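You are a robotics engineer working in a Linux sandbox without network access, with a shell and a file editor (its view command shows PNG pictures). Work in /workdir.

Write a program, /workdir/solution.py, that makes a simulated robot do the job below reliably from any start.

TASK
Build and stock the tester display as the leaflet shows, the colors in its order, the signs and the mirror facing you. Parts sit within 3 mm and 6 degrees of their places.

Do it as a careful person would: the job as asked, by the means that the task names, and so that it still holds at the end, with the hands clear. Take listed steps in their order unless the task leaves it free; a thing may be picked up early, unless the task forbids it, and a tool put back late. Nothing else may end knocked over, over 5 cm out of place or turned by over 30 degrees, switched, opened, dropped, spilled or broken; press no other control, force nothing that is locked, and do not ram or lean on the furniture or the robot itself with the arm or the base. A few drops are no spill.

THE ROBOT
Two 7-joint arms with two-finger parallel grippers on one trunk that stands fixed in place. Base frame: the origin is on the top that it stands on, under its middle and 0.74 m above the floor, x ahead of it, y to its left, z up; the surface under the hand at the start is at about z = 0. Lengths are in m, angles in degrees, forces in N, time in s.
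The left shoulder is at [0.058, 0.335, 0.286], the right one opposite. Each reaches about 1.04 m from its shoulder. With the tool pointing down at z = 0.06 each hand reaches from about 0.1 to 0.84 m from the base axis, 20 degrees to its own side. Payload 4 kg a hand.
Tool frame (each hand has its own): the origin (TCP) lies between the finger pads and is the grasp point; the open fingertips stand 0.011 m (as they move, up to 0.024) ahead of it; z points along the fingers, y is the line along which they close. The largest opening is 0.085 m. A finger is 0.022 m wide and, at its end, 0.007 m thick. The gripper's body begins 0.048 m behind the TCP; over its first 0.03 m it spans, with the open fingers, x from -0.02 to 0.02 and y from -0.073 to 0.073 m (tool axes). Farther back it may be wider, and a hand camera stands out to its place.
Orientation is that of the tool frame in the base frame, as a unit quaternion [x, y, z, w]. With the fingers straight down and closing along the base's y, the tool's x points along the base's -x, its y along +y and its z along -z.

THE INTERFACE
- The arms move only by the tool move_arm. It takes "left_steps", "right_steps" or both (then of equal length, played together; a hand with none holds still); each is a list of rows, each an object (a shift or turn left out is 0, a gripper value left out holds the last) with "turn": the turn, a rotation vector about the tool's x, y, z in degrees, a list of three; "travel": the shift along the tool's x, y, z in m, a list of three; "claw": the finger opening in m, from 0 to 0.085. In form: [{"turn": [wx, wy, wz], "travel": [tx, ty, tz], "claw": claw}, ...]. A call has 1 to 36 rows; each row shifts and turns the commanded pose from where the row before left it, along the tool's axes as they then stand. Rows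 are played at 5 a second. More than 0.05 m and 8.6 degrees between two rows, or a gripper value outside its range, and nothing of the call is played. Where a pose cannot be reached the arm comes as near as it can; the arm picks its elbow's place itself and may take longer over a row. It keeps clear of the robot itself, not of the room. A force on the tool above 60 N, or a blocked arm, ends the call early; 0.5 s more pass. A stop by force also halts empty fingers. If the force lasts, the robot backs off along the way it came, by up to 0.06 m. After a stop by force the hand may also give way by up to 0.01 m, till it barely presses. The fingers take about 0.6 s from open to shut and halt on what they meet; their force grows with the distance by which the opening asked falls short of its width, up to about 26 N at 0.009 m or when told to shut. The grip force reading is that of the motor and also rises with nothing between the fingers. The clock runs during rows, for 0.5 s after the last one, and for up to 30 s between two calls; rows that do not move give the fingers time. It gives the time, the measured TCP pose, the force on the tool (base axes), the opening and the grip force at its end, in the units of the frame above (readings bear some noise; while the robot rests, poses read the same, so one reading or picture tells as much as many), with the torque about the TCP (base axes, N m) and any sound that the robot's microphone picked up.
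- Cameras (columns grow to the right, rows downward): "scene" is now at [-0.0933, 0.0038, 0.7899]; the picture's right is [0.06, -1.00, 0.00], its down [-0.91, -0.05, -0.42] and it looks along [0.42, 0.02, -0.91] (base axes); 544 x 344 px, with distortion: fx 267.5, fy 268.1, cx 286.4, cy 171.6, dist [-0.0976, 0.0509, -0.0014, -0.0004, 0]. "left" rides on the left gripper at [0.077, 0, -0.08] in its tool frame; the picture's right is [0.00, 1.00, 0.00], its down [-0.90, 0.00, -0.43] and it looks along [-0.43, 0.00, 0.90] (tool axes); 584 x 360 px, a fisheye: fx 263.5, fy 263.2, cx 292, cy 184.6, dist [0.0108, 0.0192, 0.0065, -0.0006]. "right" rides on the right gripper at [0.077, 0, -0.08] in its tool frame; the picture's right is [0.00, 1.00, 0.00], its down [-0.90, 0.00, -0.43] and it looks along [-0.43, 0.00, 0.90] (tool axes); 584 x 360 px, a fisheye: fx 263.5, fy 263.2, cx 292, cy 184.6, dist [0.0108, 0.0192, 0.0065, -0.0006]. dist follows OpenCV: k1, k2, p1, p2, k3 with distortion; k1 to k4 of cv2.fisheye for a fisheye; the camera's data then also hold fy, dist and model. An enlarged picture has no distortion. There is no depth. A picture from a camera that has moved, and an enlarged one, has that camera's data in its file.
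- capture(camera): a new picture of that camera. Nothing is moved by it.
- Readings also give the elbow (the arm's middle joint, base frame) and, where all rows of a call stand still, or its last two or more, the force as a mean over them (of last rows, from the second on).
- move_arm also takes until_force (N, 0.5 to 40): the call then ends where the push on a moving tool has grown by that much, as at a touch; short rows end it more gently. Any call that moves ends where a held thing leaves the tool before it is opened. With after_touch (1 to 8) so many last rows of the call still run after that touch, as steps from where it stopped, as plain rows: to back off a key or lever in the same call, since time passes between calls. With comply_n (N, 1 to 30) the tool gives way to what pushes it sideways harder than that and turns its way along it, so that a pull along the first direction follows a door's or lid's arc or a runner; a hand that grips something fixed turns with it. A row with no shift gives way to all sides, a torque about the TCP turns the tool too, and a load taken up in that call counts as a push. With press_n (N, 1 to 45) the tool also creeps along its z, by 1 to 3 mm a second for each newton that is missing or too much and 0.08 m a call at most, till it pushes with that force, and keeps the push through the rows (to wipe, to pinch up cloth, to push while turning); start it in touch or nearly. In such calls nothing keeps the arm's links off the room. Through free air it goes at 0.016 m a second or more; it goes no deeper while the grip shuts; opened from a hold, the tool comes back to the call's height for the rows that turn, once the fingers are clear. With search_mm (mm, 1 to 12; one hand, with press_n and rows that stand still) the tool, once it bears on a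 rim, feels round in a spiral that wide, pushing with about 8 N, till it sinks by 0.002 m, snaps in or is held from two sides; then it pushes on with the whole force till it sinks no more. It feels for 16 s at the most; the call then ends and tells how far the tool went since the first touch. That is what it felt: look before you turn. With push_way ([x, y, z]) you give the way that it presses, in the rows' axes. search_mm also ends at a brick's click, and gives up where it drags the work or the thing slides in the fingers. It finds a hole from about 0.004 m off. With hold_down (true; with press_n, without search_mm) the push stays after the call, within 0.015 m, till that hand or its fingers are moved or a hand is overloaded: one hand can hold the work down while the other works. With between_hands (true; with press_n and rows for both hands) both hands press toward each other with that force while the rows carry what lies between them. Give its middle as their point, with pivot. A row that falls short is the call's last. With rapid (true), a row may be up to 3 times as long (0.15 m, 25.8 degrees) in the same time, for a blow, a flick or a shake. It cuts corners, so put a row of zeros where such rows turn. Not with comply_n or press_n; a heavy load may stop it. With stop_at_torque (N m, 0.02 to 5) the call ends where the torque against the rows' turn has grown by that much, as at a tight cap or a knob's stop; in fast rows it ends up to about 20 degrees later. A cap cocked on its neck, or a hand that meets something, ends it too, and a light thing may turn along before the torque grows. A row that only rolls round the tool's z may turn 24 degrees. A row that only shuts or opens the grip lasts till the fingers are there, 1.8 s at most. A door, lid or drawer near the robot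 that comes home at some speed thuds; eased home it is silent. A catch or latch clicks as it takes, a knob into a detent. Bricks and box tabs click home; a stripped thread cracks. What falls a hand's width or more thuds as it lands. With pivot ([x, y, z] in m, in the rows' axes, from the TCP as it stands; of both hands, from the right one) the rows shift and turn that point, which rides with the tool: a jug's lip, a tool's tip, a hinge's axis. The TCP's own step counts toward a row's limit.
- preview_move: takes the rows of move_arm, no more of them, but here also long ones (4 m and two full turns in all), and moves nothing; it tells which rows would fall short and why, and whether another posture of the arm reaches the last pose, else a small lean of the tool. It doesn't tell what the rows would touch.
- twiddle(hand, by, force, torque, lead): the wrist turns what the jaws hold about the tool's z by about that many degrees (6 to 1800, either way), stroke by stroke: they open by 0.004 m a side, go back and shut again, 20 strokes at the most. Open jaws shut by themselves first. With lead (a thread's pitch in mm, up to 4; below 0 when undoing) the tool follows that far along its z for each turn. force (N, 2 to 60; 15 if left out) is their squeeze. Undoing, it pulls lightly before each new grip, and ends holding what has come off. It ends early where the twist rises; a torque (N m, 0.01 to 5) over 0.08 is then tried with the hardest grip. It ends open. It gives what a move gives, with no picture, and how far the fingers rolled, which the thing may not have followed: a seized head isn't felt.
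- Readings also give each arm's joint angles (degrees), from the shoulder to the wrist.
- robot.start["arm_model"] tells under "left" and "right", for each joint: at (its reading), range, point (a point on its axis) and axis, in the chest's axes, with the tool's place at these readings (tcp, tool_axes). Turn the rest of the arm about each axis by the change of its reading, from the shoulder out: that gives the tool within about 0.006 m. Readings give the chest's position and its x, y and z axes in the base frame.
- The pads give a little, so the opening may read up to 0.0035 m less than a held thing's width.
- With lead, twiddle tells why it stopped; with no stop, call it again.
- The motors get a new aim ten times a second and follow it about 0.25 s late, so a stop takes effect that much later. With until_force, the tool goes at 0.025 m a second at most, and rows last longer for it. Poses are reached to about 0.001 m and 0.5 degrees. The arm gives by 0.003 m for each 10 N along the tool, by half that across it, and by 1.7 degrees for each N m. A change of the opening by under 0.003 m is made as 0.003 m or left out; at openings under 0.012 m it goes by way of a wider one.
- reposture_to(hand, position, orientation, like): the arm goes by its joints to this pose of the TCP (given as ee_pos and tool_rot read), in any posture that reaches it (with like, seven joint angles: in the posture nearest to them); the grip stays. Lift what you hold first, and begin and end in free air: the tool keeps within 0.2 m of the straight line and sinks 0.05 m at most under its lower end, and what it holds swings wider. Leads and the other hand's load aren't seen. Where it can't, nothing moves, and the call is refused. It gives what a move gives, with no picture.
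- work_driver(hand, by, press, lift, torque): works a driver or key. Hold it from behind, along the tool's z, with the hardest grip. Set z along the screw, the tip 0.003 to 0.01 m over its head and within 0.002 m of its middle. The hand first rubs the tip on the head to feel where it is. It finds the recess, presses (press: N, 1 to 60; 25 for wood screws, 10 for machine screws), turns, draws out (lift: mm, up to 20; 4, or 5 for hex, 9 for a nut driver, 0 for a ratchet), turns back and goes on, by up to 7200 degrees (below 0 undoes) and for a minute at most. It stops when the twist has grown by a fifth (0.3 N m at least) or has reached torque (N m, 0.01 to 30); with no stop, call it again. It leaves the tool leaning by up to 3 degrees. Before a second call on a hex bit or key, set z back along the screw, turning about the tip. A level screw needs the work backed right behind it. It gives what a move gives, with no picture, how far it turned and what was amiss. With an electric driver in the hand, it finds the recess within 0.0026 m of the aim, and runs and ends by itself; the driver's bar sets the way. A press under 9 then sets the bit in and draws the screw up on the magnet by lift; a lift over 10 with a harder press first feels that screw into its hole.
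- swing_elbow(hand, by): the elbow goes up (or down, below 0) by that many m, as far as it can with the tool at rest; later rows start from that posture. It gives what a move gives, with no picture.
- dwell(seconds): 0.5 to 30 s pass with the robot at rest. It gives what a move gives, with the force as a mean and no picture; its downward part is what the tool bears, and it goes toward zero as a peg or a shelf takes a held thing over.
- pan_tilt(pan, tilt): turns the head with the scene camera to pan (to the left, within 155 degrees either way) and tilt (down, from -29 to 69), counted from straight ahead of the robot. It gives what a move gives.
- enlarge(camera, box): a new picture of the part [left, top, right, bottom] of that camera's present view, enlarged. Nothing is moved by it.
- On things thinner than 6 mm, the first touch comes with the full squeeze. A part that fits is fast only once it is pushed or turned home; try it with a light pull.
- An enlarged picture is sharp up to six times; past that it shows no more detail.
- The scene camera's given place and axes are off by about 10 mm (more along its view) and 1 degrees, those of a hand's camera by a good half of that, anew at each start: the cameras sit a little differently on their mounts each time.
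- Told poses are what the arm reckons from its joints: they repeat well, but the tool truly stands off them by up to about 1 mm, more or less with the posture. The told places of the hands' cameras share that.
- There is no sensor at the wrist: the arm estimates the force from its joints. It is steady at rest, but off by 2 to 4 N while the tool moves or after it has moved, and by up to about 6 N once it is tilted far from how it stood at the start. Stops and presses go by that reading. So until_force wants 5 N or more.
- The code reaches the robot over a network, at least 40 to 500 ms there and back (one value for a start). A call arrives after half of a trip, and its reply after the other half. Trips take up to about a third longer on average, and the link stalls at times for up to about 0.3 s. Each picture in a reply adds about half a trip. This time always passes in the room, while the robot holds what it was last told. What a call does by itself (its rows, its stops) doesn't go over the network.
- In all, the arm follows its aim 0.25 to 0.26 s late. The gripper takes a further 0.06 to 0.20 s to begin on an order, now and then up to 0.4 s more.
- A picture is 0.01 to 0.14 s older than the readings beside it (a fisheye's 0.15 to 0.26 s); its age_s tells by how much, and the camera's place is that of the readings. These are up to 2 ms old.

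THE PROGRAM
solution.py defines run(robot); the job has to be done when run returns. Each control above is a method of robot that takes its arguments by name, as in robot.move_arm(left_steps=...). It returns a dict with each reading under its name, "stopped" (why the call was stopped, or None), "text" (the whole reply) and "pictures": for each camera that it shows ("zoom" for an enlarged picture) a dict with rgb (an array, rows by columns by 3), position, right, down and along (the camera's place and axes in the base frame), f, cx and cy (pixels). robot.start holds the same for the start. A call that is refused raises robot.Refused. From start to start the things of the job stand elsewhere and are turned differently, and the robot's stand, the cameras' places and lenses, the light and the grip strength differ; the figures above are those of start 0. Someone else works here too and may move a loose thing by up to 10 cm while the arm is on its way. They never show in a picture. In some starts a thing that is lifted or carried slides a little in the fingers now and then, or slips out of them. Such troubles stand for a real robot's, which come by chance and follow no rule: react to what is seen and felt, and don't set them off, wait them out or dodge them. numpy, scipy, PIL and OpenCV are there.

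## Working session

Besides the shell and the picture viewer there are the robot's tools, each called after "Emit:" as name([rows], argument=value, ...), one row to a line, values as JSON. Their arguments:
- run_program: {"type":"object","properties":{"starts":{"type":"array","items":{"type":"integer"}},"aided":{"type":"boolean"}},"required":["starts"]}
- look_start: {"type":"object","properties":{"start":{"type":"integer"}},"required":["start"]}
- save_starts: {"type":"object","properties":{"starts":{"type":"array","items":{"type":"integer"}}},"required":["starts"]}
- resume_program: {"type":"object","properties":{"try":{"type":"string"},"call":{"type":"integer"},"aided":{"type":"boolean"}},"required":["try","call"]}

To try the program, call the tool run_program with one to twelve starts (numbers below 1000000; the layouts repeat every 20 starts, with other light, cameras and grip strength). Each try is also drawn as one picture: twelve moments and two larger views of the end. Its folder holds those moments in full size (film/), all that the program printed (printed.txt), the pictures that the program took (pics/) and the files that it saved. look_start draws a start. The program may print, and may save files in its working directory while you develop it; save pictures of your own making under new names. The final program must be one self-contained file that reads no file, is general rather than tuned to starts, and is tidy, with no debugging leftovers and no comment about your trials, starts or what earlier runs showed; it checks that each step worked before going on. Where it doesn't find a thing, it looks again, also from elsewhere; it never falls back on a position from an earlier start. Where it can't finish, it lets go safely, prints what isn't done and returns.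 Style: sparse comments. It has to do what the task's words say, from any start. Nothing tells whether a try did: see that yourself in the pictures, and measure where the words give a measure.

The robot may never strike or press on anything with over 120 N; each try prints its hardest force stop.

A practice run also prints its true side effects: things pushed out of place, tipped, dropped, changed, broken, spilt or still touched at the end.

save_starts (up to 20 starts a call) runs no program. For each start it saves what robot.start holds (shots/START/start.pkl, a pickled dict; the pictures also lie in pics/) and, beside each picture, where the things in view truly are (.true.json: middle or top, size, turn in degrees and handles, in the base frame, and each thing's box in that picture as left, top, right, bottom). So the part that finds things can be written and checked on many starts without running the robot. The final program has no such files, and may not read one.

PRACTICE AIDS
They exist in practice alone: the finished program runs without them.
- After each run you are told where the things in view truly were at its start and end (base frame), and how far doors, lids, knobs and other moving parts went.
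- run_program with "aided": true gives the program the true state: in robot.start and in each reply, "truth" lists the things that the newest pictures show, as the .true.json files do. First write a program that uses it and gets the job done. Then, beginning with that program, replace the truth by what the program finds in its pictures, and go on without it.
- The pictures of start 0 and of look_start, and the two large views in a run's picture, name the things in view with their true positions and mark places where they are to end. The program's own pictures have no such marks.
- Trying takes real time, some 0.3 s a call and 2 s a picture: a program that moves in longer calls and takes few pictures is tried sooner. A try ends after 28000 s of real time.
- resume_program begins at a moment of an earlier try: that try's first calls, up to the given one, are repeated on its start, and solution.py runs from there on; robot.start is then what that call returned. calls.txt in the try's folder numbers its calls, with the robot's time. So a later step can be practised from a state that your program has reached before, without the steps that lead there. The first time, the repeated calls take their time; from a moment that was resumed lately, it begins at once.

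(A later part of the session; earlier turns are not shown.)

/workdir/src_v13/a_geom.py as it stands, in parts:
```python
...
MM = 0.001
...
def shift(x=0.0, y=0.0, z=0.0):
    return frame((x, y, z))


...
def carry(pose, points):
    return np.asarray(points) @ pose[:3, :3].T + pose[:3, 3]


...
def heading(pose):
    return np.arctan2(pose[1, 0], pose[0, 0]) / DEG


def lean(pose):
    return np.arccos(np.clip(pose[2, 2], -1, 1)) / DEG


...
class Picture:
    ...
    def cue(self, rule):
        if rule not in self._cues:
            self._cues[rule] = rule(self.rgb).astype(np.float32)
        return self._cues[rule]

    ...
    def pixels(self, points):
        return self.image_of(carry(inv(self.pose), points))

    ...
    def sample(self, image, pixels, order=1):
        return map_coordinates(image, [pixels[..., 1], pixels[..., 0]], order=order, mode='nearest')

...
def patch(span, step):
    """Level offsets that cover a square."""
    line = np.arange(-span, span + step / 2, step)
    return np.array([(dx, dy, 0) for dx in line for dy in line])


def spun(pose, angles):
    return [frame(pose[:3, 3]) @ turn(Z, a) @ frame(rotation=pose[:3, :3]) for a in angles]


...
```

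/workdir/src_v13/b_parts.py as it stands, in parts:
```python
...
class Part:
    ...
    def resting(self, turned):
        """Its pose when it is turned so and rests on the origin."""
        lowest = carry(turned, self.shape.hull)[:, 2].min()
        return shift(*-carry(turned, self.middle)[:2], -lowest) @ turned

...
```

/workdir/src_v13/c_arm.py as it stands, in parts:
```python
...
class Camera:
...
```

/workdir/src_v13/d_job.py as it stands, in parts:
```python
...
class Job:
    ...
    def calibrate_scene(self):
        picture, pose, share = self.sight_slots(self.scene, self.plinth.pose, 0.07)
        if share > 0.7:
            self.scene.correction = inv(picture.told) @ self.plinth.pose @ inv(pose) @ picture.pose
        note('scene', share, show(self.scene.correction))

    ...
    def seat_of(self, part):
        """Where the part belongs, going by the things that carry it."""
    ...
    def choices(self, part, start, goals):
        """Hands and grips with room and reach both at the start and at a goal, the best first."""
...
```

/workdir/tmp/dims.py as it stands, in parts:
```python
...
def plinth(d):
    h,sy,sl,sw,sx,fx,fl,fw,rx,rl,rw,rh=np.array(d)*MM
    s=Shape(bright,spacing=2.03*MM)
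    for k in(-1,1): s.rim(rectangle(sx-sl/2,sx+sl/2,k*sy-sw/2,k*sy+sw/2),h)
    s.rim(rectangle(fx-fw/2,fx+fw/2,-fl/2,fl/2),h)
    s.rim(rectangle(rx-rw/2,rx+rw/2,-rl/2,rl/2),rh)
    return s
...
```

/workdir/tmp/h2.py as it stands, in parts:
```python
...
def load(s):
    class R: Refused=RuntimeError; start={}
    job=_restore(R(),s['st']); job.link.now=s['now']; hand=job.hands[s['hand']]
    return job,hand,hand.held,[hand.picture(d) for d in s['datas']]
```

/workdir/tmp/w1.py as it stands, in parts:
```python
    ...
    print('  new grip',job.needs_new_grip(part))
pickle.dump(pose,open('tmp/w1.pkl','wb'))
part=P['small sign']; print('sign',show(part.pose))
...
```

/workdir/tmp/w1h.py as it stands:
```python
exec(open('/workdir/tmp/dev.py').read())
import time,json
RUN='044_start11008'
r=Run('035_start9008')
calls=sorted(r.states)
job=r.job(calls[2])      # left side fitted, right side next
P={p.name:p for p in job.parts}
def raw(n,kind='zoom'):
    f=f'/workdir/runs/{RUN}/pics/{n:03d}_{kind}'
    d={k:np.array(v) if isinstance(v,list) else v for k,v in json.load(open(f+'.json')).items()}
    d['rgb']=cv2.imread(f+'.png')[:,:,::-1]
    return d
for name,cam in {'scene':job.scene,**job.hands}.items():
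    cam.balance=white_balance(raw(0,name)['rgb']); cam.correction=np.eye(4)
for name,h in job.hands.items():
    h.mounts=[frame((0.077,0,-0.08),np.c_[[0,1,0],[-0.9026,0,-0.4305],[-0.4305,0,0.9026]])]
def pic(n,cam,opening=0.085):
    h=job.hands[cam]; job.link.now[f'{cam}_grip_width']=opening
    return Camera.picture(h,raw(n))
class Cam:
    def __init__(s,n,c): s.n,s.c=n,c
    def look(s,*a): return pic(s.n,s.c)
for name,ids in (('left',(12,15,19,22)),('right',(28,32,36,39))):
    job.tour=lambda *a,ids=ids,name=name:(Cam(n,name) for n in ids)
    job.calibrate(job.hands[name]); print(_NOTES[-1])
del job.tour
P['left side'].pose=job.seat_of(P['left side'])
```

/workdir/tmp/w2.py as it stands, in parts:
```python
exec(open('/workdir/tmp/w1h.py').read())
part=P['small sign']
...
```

View /workdir/tmp/y1.png

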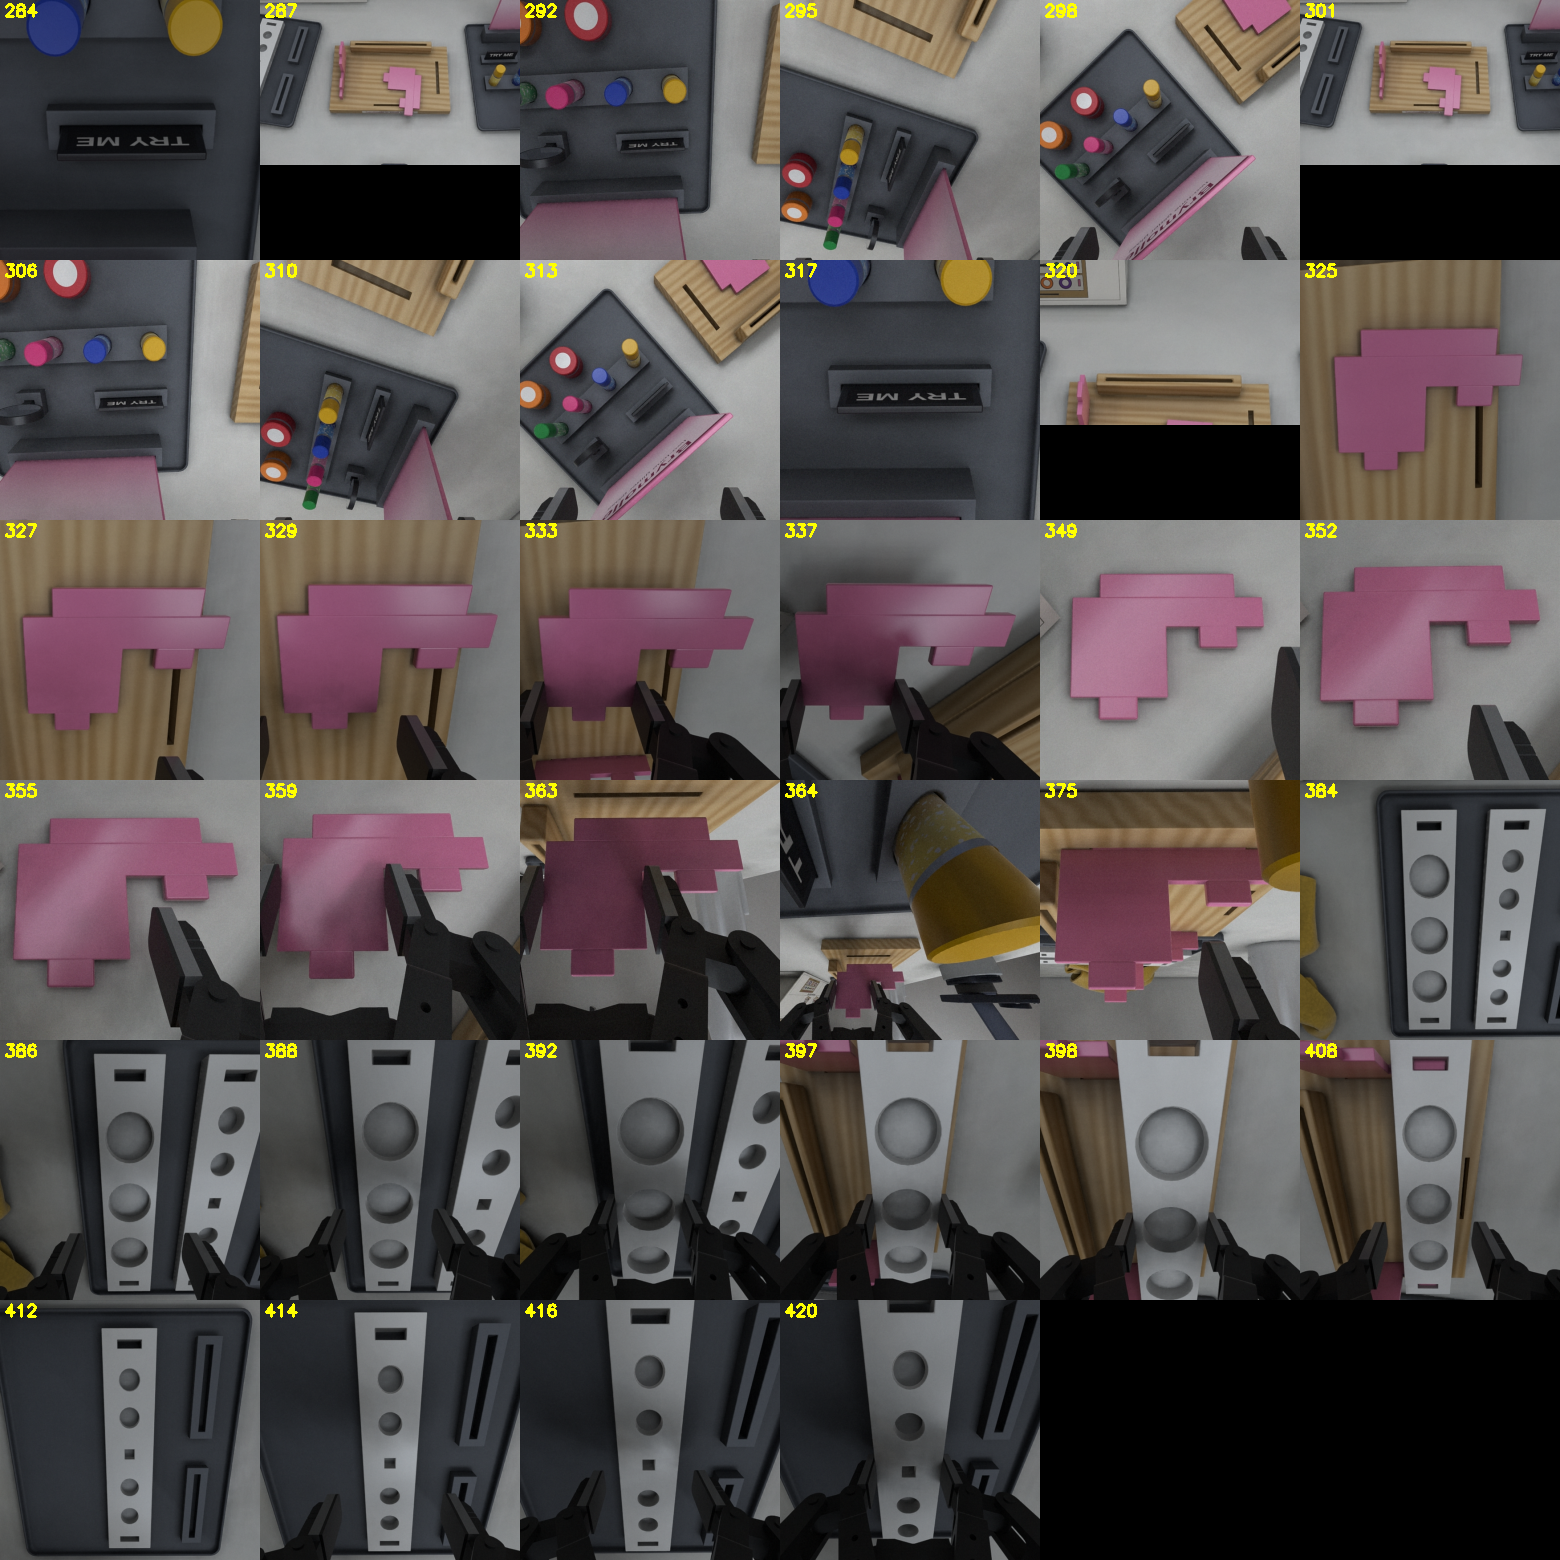

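View /workdir/tmp/a.png

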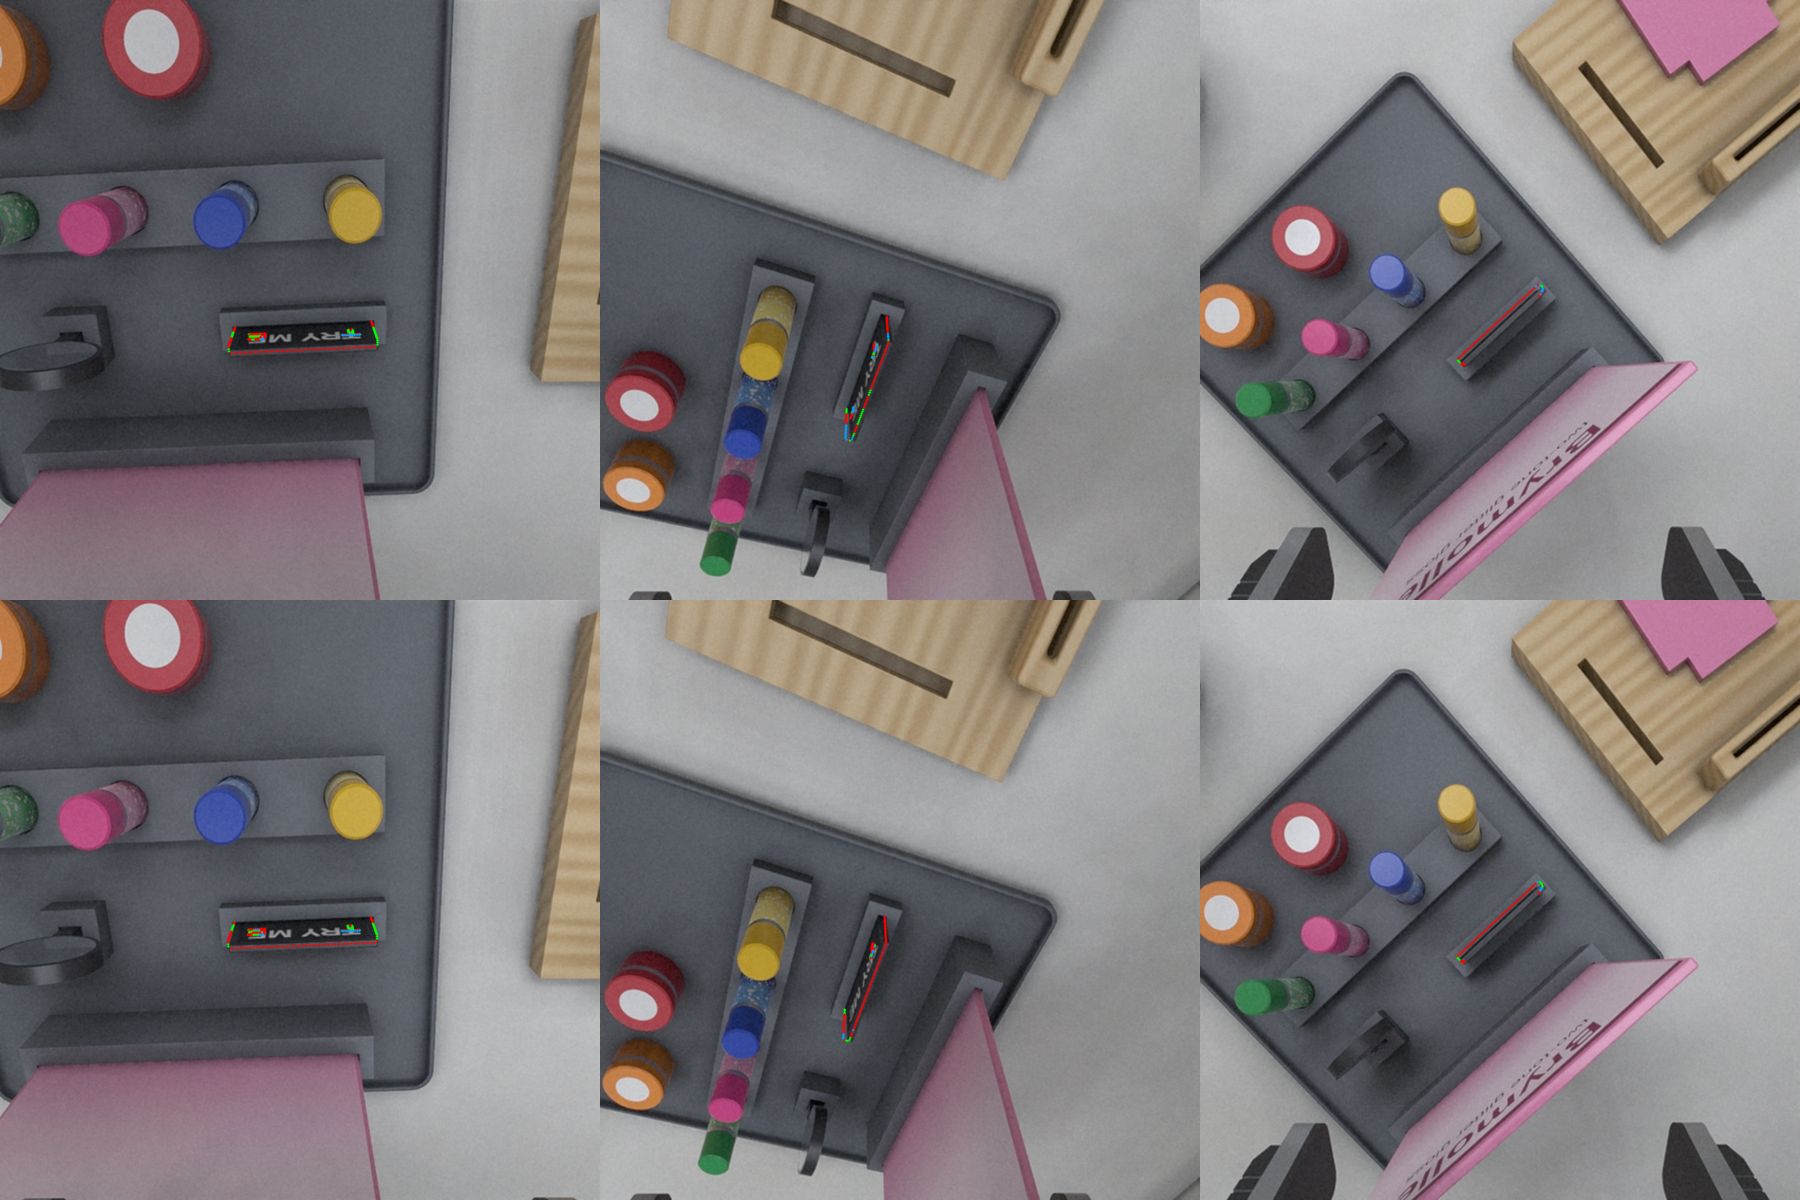

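```bash
cd /workdir && sed -n 78,394p src/a_geom.py
```

```text
def corners(low, high):
    return np.array(list(itertools.product(*zip(low, high))), float)


# ---------------------------------------------------------------- shapes

def rectangle(x0, x1, y0, y1):
    return np.array([[x0, y0], [x1, y0], [x1, y1], [x0, y1]], float)


def circle(radius, x=0.0, y=0.0, sides=48):
    a = np.arange(sides) * 2 * np.pi / sides
    return np.c_[x + radius * np.cos(a), y + radius * np.sin(a)]


class Shape:
    """Convex solids, seen by their outline, and rims, seen as the border of a bright face."""

    def __init__(self, cue=None, spacing=2 * MM):
        self.cue, self.spacing = cue, spacing
        self.solids = []
        self.boxes = []
        self.edges = np.zeros((0, 14))   # point, tangent, two face normals, rounding, is a rim

    def _edge(self, a, b, first, second, rounding, rim):
        length = np.linalg.norm(b - a)
        count = max(1, int(length / self.spacing), min(4, int(length / MM)))
        points = a + np.outer((np.arange(count) + 0.5) / count, b - a)
        rest = np.tile(np.r_[unit(b - a), first, second, rounding, rim], (count, 1))
        self.edges = np.vstack([self.edges, np.c_[points, rest]])

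    def prism(self, outline, low, high, pose=np.eye(4), rounding=0.0, drawn=True):
        """Adds a solid; outline, low and high are in mm."""
        outline, low, high, rounding = outline * MM, low * MM, high * MM, rounding * MM
        axis = pose[:3, 2]
        under, over = (carry(pose, np.c_[outline, np.full(len(outline), z)]) for z in (low, high))
        walls = unit(np.cross(np.roll(under, -1, 0) - under, axis))
        normals = np.vstack([walls, -axis, axis])
        anchors = np.vstack([under, under[0], over[0]])
        self.solids.append(np.c_[normals, (normals * anchors).sum(1)])
        both = np.vstack([under, over])
        self.boxes.append((both.min(0), both.max(0)))
        if drawn:
            before = np.roll(walls, 1, 0)
            inset = rounding * (walls + before) / (1 + (walls * before).sum(1, keepdims=True))
            under, over = under - inset + rounding * axis, over - inset - rounding * axis
            for i in range(len(outline)):
                j = (i + 1) % len(outline)
                self._edge(under[i], under[j], walls[i], -axis, rounding, 0)
                self._edge(over[i], over[j], walls[i], axis, rounding, 0)
                self._edge(under[i], over[i], walls[i], before[i], rounding, 0)
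        return self

    def box(self, x0, x1, y0, y1, z0, z1, **more):
        return self.prism(rectangle(x0, x1, y0, y1), z0, z1, **more)

    def rim(self, outline, z, hole=True, pose=np.eye(4)):
        points = carry(pose, np.c_[outline, np.full(len(outline), z)] * MM)
        axis = pose[:3, 2]
        for a, b in zip(points, np.roll(points, -1, 0)):
            outward = unit(np.cross(b - a, axis))
            self._edge(a, b, axis, -outward if hole else outward, 0, 1)
        return self

    def line(self, a, b, face, outward):
        """Adds one stretch of a face's border."""
        self._edge(np.multiply(a, MM), np.multiply(b, MM), face, outward, 0, 1)
        return self

    def band(self, outline, low, high):
        """Adds the borders of a stripe round a solid."""
        for z, inward in ((low, Z), (high, -Z)):
            points = np.c_[outline, np.full(len(outline), z)] * MM
            for a, b in zip(points, np.roll(points, -1, 0)):
                self._edge(a, b, unit(np.cross(b - a, Z)), inward, 0, 1)
        return self

    def only(self, chosen):
        """The same shape, seen only by some of its edge points."""
        less = copy.copy(self)
        less.edges = self.edges[chosen]
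        return less

    def above(self, z):
        return self.only(self.edges[:, 2] >= z)

    def starkest(self, eye):
        """Leaves out the rims with a wall in view below them, whose foot could pass for the rim."""
        e = self.edges
        return self.only((e[:, 13] == 0) | ((e[:, 9:12] * unit(eye - e[:, :3])).sum(1) < 0.02))

    @property
    def hull(self):
        return np.vstack([corners(*box) for box in self.boxes])

    def skin(self):
        """Points all over the boxes around the solids."""
        clouds = []
        for low, high in self.boxes:
            lines = [np.linspace(a, b, int((b - a) / (9 * MM)) + 2) for a, b in zip(low, high)]
            grid = np.array(list(itertools.product(*lines)))
            clouds.append(grid[((grid == low) | (grid == high)).any(1)])
        return np.vstack(clouds)

    def gap_to(self, points):
        return min(np.maximum(low - points, points - high).max(1).min(initial=1.0)
                   for low, high in self.boxes)

    def crossed(self, eye, points, reach):
        """Which rays from eye through points meet a solid before reach times their length."""
        rays = points - eye
        hit = np.zeros(len(points), bool)
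        for planes in self.solids:
            slope = rays @ planes[:, :3].T
            slope[np.abs(slope) < 1e-12] = 1e-12
            t = (planes[:, 3] - planes[:, :3] @ eye) / slope
            enter = np.where(slope < 0, t, 0).max(1)
            leave = np.where(slope > 0, t, np.inf).min(1)
            hit |= (enter < leave) & (enter < reach)
        return hit

    def seen_from(self, eye):
        """Visible edge points with their tangents and the way out of the part."""
        e = self.edges
        rim = e[:, 13] > 0
        sight = unit(eye - e[:, :3])
        first, second = (e[:, 6:9] * sight).sum(1), (e[:, 9:12] * sight).sum(1)
        keep = np.where(rim, first > 0.15, first * second < 0)
        e, rim, sight = e[keep], rim[keep], sight[keep]
        out = unit(np.cross(e[:, 3:6], sight))
        away = np.where(rim[:, None], e[:, 9:12], e[:, 6:9] + e[:, 9:12])
        out *= np.sign((out * away).sum(1))[:, None]
        points = e[:, :3] + out * e[:, 12:13]
        hidden = np.where(rim, self.crossed(eye, points, 0.995),
                          self.crossed(eye, points + out * 0.6 * MM, np.inf))
        return points[~hidden], e[~hidden, 3:6], out[~hidden]


# ---------------------------------------------------------------- pictures

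class Picture:
    """One picture; told is the camera's pose as given, pose the corrected one."""

    def __init__(self, data, correction=np.eye(4), balance=1.0, blockers=()):
        self.data = data
        self.rgb = (data['rgb'] * balance).astype(np.float32)
        axes = np.c_[data['right'], data['down'], data['along']]
        self.told = frame(data['position'], Rotation.from_matrix(axes).as_matrix())
        self.pose = self.told @ correction
        self.blockers = list(blockers)
        self._cues = {}

    def cue(self, rule):
        if rule not in self._cues:
            self._cues[rule] = rule(self.rgb).astype(np.float32)
        return self._cues[rule]

    def image_of(self, points):
        """Pixels of points given in the camera's frame."""
        d = self.data
        x, y, z = np.moveaxis(points, -1, 0)
        if d.get('model') == 'fisheye':
            r = np.hypot(x, y) + 1e-12
            angle = np.arctan2(r, z)
            scale = angle * np.polyval([*d['dist'][::-1], 1], np.minimum(angle, 1.6) ** 2) / r
            a, b = x * scale, y * scale
        else:
            z = np.maximum(z, 1e-4)
            a, b = x / z, y / z
            if d.get('model') == 'radial':
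                k1, k2, p1, p2, k3 = d['dist']
                r2 = a * a + b * b
                scale = np.polyval([k3, k2, k1, 1], r2)
                a, b = (a * scale + 2 * p1 * a * b + p2 * (r2 + 2 * a * a),
                        b * scale + 2 * p2 * a * b + p1 * (r2 + 2 * b * b))
        return np.stack([d['f'] * a + d['cx'], d.get('fy', d['f']) * b + d['cy']], -1)

    def pixels(self, points):
        return self.image_of(carry(inv(self.pose), points))

    def inside(self, pixels, margin=0):
        height, width = self.rgb.shape[:2]
        return ((pixels >= margin) & (pixels <= (width - 1 - margin, height - 1 - margin))).all(-1)

    def sample(self, image, pixels, order=1):
        return map_coordinates(image, [pixels[..., 1], pixels[..., 0]], order=order, mode='nearest')

    def outline(self, shape, seen_as, blockers=()):
        """Edge points of a shape posed as seen_as in the camera, their pixels and normals."""
        eye = inv(seen_as)[:3, 3]
        points, tangents, out = shape.seen_from(eye)
        in_camera = carry(seen_as, points)
        keep = in_camera[:, 2] > 0.01
        for other, pose in [*self.blockers, *blockers]:
            to_other = inv(pose) @ self.pose
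            keep &= ~other.crossed(to_other[:3, 3], carry(to_other, in_camera), 0.995)
        points, tangents, out = points[keep], tangents[keep], out[keep]
        at, ahead, beside = (self.image_of(carry(seen_as, points + d * 1e-4))
                             for d in (0, tangents, out))
        along = unit(ahead - at)
        normals = np.c_[-along[:, 1], along[:, 0]]
        normals *= np.sign((normals * (beside - at)).sum(1))[:, None]
        clear = np.linalg.norm(ahead - at, axis=1) > 0.04 * np.linalg.norm(beside - at, axis=1)
        return points[clear], at[clear], normals[clear]

    def find_edges(self, shape, seen_as, reach, blockers=()):
        """For each edge point, the clearest fall of the shape's cue within reach pixels."""
        points, at, normals = self.outline(shape, seen_as, blockers)
        keep = self.inside(at, 5)
        points, at, normals = points[keep], at[keep], normals[keep]
        if not len(points):
            return points, at, normals, np.zeros(0)
        steps = np.arange(-reach - 3, reach + 3.01, 0.5)
        line = at[:, None] + steps[None, :, None] * normals[:, None]
        along = np.c_[-normals[:, 1], normals[:, 0]][:, None]
        cue = self.cue(shape.cue)
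        profile = np.mean([self.sample(cue, line + k * along) for k in (-2, -1, 0, 1, 2)], 0)
        fall = -2 * gaussian_filter1d(profile, 1.8, axis=1, order=1, mode='nearest')
        middle = fall[:, 1:-1]
        peak = (middle >= fall[:, :-2]) & (middle > fall[:, 2:]) & (np.abs(steps[1:-1]) <= reach)
        merit = np.where(peak, middle * np.exp(-0.5 * (steps[1:-1] / reach) ** 2), 0)
        best = merit.argmax(1) + 1
        rows = np.arange(len(points))
        left, top, right = (fall[rows, best + k] for k in (-1, 0, 1))
        fine = np.clip((left - right) / np.minimum(left - 2 * top + right, -1e-9) / 2, -0.5, 0.5)
        found = at + (steps[best] + 0.5 * fine)[:, None] * normals
        return points, found, normals, np.where(merit.max(1) > 0, top, 0)


# ---------------------------------------------------------------- fitting

EDGE_FLOOR = 1.5


def fit(terms, spread, reaches):
    """Finds the parameters that lay shapes on their edges in the pictures.

    A term is (picture, shape, parameters -> the shape's pose in that camera, what may hide it);
    spread is how far each parameter may lie from zero. Gives them and the share of the edges met.
    """
    spread = np.asarray(spread, float)
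    x = np.zeros(len(spread))
    share = 0.0
    for reach in reaches:
        matches = [picture.find_edges(shape, posed(x), reach, blockers)
                   for picture, shape, posed, blockers in terms]

        def misses(values):
            return [((picture.image_of(carry(posed(values), points)) - found) * normals).sum(1)
                    for (picture, _, posed, _), (points, found, normals, _) in zip(terms, matches)]

        strength = np.concatenate([m[3] for m in matches])
        trust = np.clip(strength / EDGE_FLOOR - 0.7, 0, 1)
        miss = np.concatenate(misses(x))
        slopes = np.stack([(np.concatenate(misses(x + step)) - miss) / 1e-3
                           for step in np.diag(spread * 1e-3)], 1)
        step = np.zeros(len(x))
        for width in np.geomspace(reach, max(reach / 6, 0.5), 6):
            weight = 0.5 * trust / (1 + ((miss + slopes @ step) / width) ** 2) ** 2
            normal = slopes.T @ (slopes * weight[:, None]) + np.eye(len(x))
            step = -np.linalg.solve(normal, slopes.T @ (weight * miss) + x / spread)
        x = x + step * spread
        met = (np.abs(np.concatenate(misses(x))) < 1.2) & (strength > EDGE_FLOOR)
        share = float(met.sum() / max(len(met), 30))
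    return x, share


def patch(span, step):
    """Level offsets that cover a square."""
    line = np.arange(-span, span + step / 2, step)
    return np.array([(dx, dy, 0) for dx in line for dy in line])


def spun(pose, angles):
    return [frame(pose[:3, 3]) @ turn(Z, a) @ frame(rotation=pose[:3, :3]) for a in angles]


def sweep(picture, shape, poses, offsets, step, blockers=(), allowed=None, crop=False, grain=0.1):
    """The pose, moved by one of the offsets, that best suits the picture, and a score up to 1.
    One outline serves for the offsets within a square of side grain."""
    to_camera = inv(picture.pose)
    middle = carry(to_camera @ poses[0], shape.hull.mean(0))
    blur = max(1.0, 0.6 * step * picture.data['f'] / max(middle[2], 0.05))
    rise_y, rise_x = np.gradient(cv2.GaussianBlur(picture.cue(shape.cue), (0, 0), blur) * blur)

    def scores(points, normals, offsets):
        at = picture.pixels(points + offsets[:, None])
        inside = picture.inside(at)
        col, row = np.moveaxis(np.rint(at * inside[..., None]).astype(int), -1, 0)
        gx, gy = rise_x[row, col], rise_y[row, col]
        size = np.hypot(gx, gy) + 1e-6
        agreement = np.maximum(-(gx * normals[:, 0] + gy * normals[:, 1]) / size, 0)
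        return (inside * agreement ** 4 * size / (size + EDGE_FLOOR)).mean(1)

    best = (0.0, poses[0])
    for pose in poses:
        left = offsets if allowed is None else offsets[allowed(pose, offsets)]
        cells = np.rint(left / grain).astype(int)
        for cell in np.unique(cells, axis=0):
            tried = left[(cells == cell).all(1)]
            there = frame(tried.mean(0)) @ pose
            points, at, normals = picture.outline(shape, to_camera @ there, blockers)
            if crop:
                points, normals = points[picture.inside(at)], normals[picture.inside(at)]
            if len(points) < 12:
                continue
            for count, kept in ((32, 60), (160, 1)):
                some = np.linspace(0, len(points) - 1, min(len(points), count)).astype(int)
                score = scores(carry(pose, points[some]), normals[some], tried)
                tried = tried[np.argsort(-score)[:kept]]
            if score.max() > best[0]:
                best = (float(score.max()), frame(tried[0]) @ pose)
    return best[1], best[0]
```

```bash
cd /workdir && cat > tmp/w3.py <<'E'
exec(open('/workdir/tmp/w1h.py').read())
part=P['right side']; part.home=part.pose
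pose=pickle.load(open('tmp/w1.pkl','rb'))
m=carry(pose,part.middle); print(m,pose[:3,:3])
job.scene.correction=np.eye(4)
job.scene.look=lambda *a: Camera.picture(job.scene,raw(43)); job.calibrate_scene(); print(_NOTES[-1])
job.clear_for=lambda h:None
for n in (123,145,166,188,320):
    picture=Camera.picture(job.scene,raw(n))
    spots = [job.plinth.pose @ shift(0.16, y) for y in np.arange(-0.12, 0.13, 0.03)]
    print(n,np.array([picture.sample(picture.cue(bright), picture.pixels(carry(s, patch(0.04, 2 * MM)))).std() for s in spots]))
part.pose=pose
for y in np.arange(-0.12, 0.13, 0.03):
    t=time.time()
    spot=job.plinth.pose@shift(0.16,y)
    ways = [spot @ part.resting(p) for way in part.lying for p in spun(way, range(0, 360, 45))]
    places = [p for p in ways if any(job.choices(part, p, [job.seat_of(part)]))]
    got=list(itertools.islice(job.choices(part,pose,places),2))
    print(round(y,2),len(places),[(round(heading(p)),round(p[2,1])) for p in places],len(got),[(h.name,g.width,round(g.awkward,1),round(180-lean(s@g.pose)),round(heading(s@g.pose))) for h,s,g,e in got],round(time.time()-t),flush=True)
E
timeout 560 python tmp/w3.py
```

```text
left 0.9976303317535545 [-3.88  1.68 -8.75 -0.17  0.33  0.17] [287.61  10.67   0.12   0.     0.     0.07]
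right 0.9976303317535545 [  2.03  -3.1  -16.09   0.02  -0.1    0.36] [287.84   9.79  -0.11   0.     0.    -0.32]
[ 0.25 -0.01  0.03] [[ 1.   -0.01  0.08]
 [-0.08  0.04  1.  ]
 [-0.02 -1.    0.04]]
scene 1.0 [-3.16  2.92  3.18  0.05  0.93  0.54]
123 [3.23 3.48 3.3  2.97 2.49 2.39 2.53 3.21 4.24]
145 [3.49 3.67 3.35 3.04 2.46 2.19 2.46 3.28 4.28]
166 [3.26 3.49 3.32 2.96 2.51 2.46 2.61 3.3  4.28]
188 [3.43 3.62 3.32 3.05 2.47 2.18 2.44 3.27 4.29]
320 [3.26 3.51 3.31 2.95 2.54 2.53 2.59 3.25 4.28]
-0.12 0 [] 0 [] 43
-0.09 1 [(-90, 1)] 0 [] 42
-0.06 2 [(-90, 1), (-45, 1)] 0 [] 42
-0.03 2 [(-90, 1), (-45, 1)] 0 [] 43
0.0 1 [(-90, 1)] 0 [] 42
0.03 1 [(-90, 1)] 0 [] 42
0.06 2 [(-90, 1), (0, 1)] 0 [] 43
0.09 3 [(180, 1), (-90, 1), (0, 1)] 0 [] 40
0.12 3 [(180, 1), (-45, 1), (0, 1)] 0 [] 38
```

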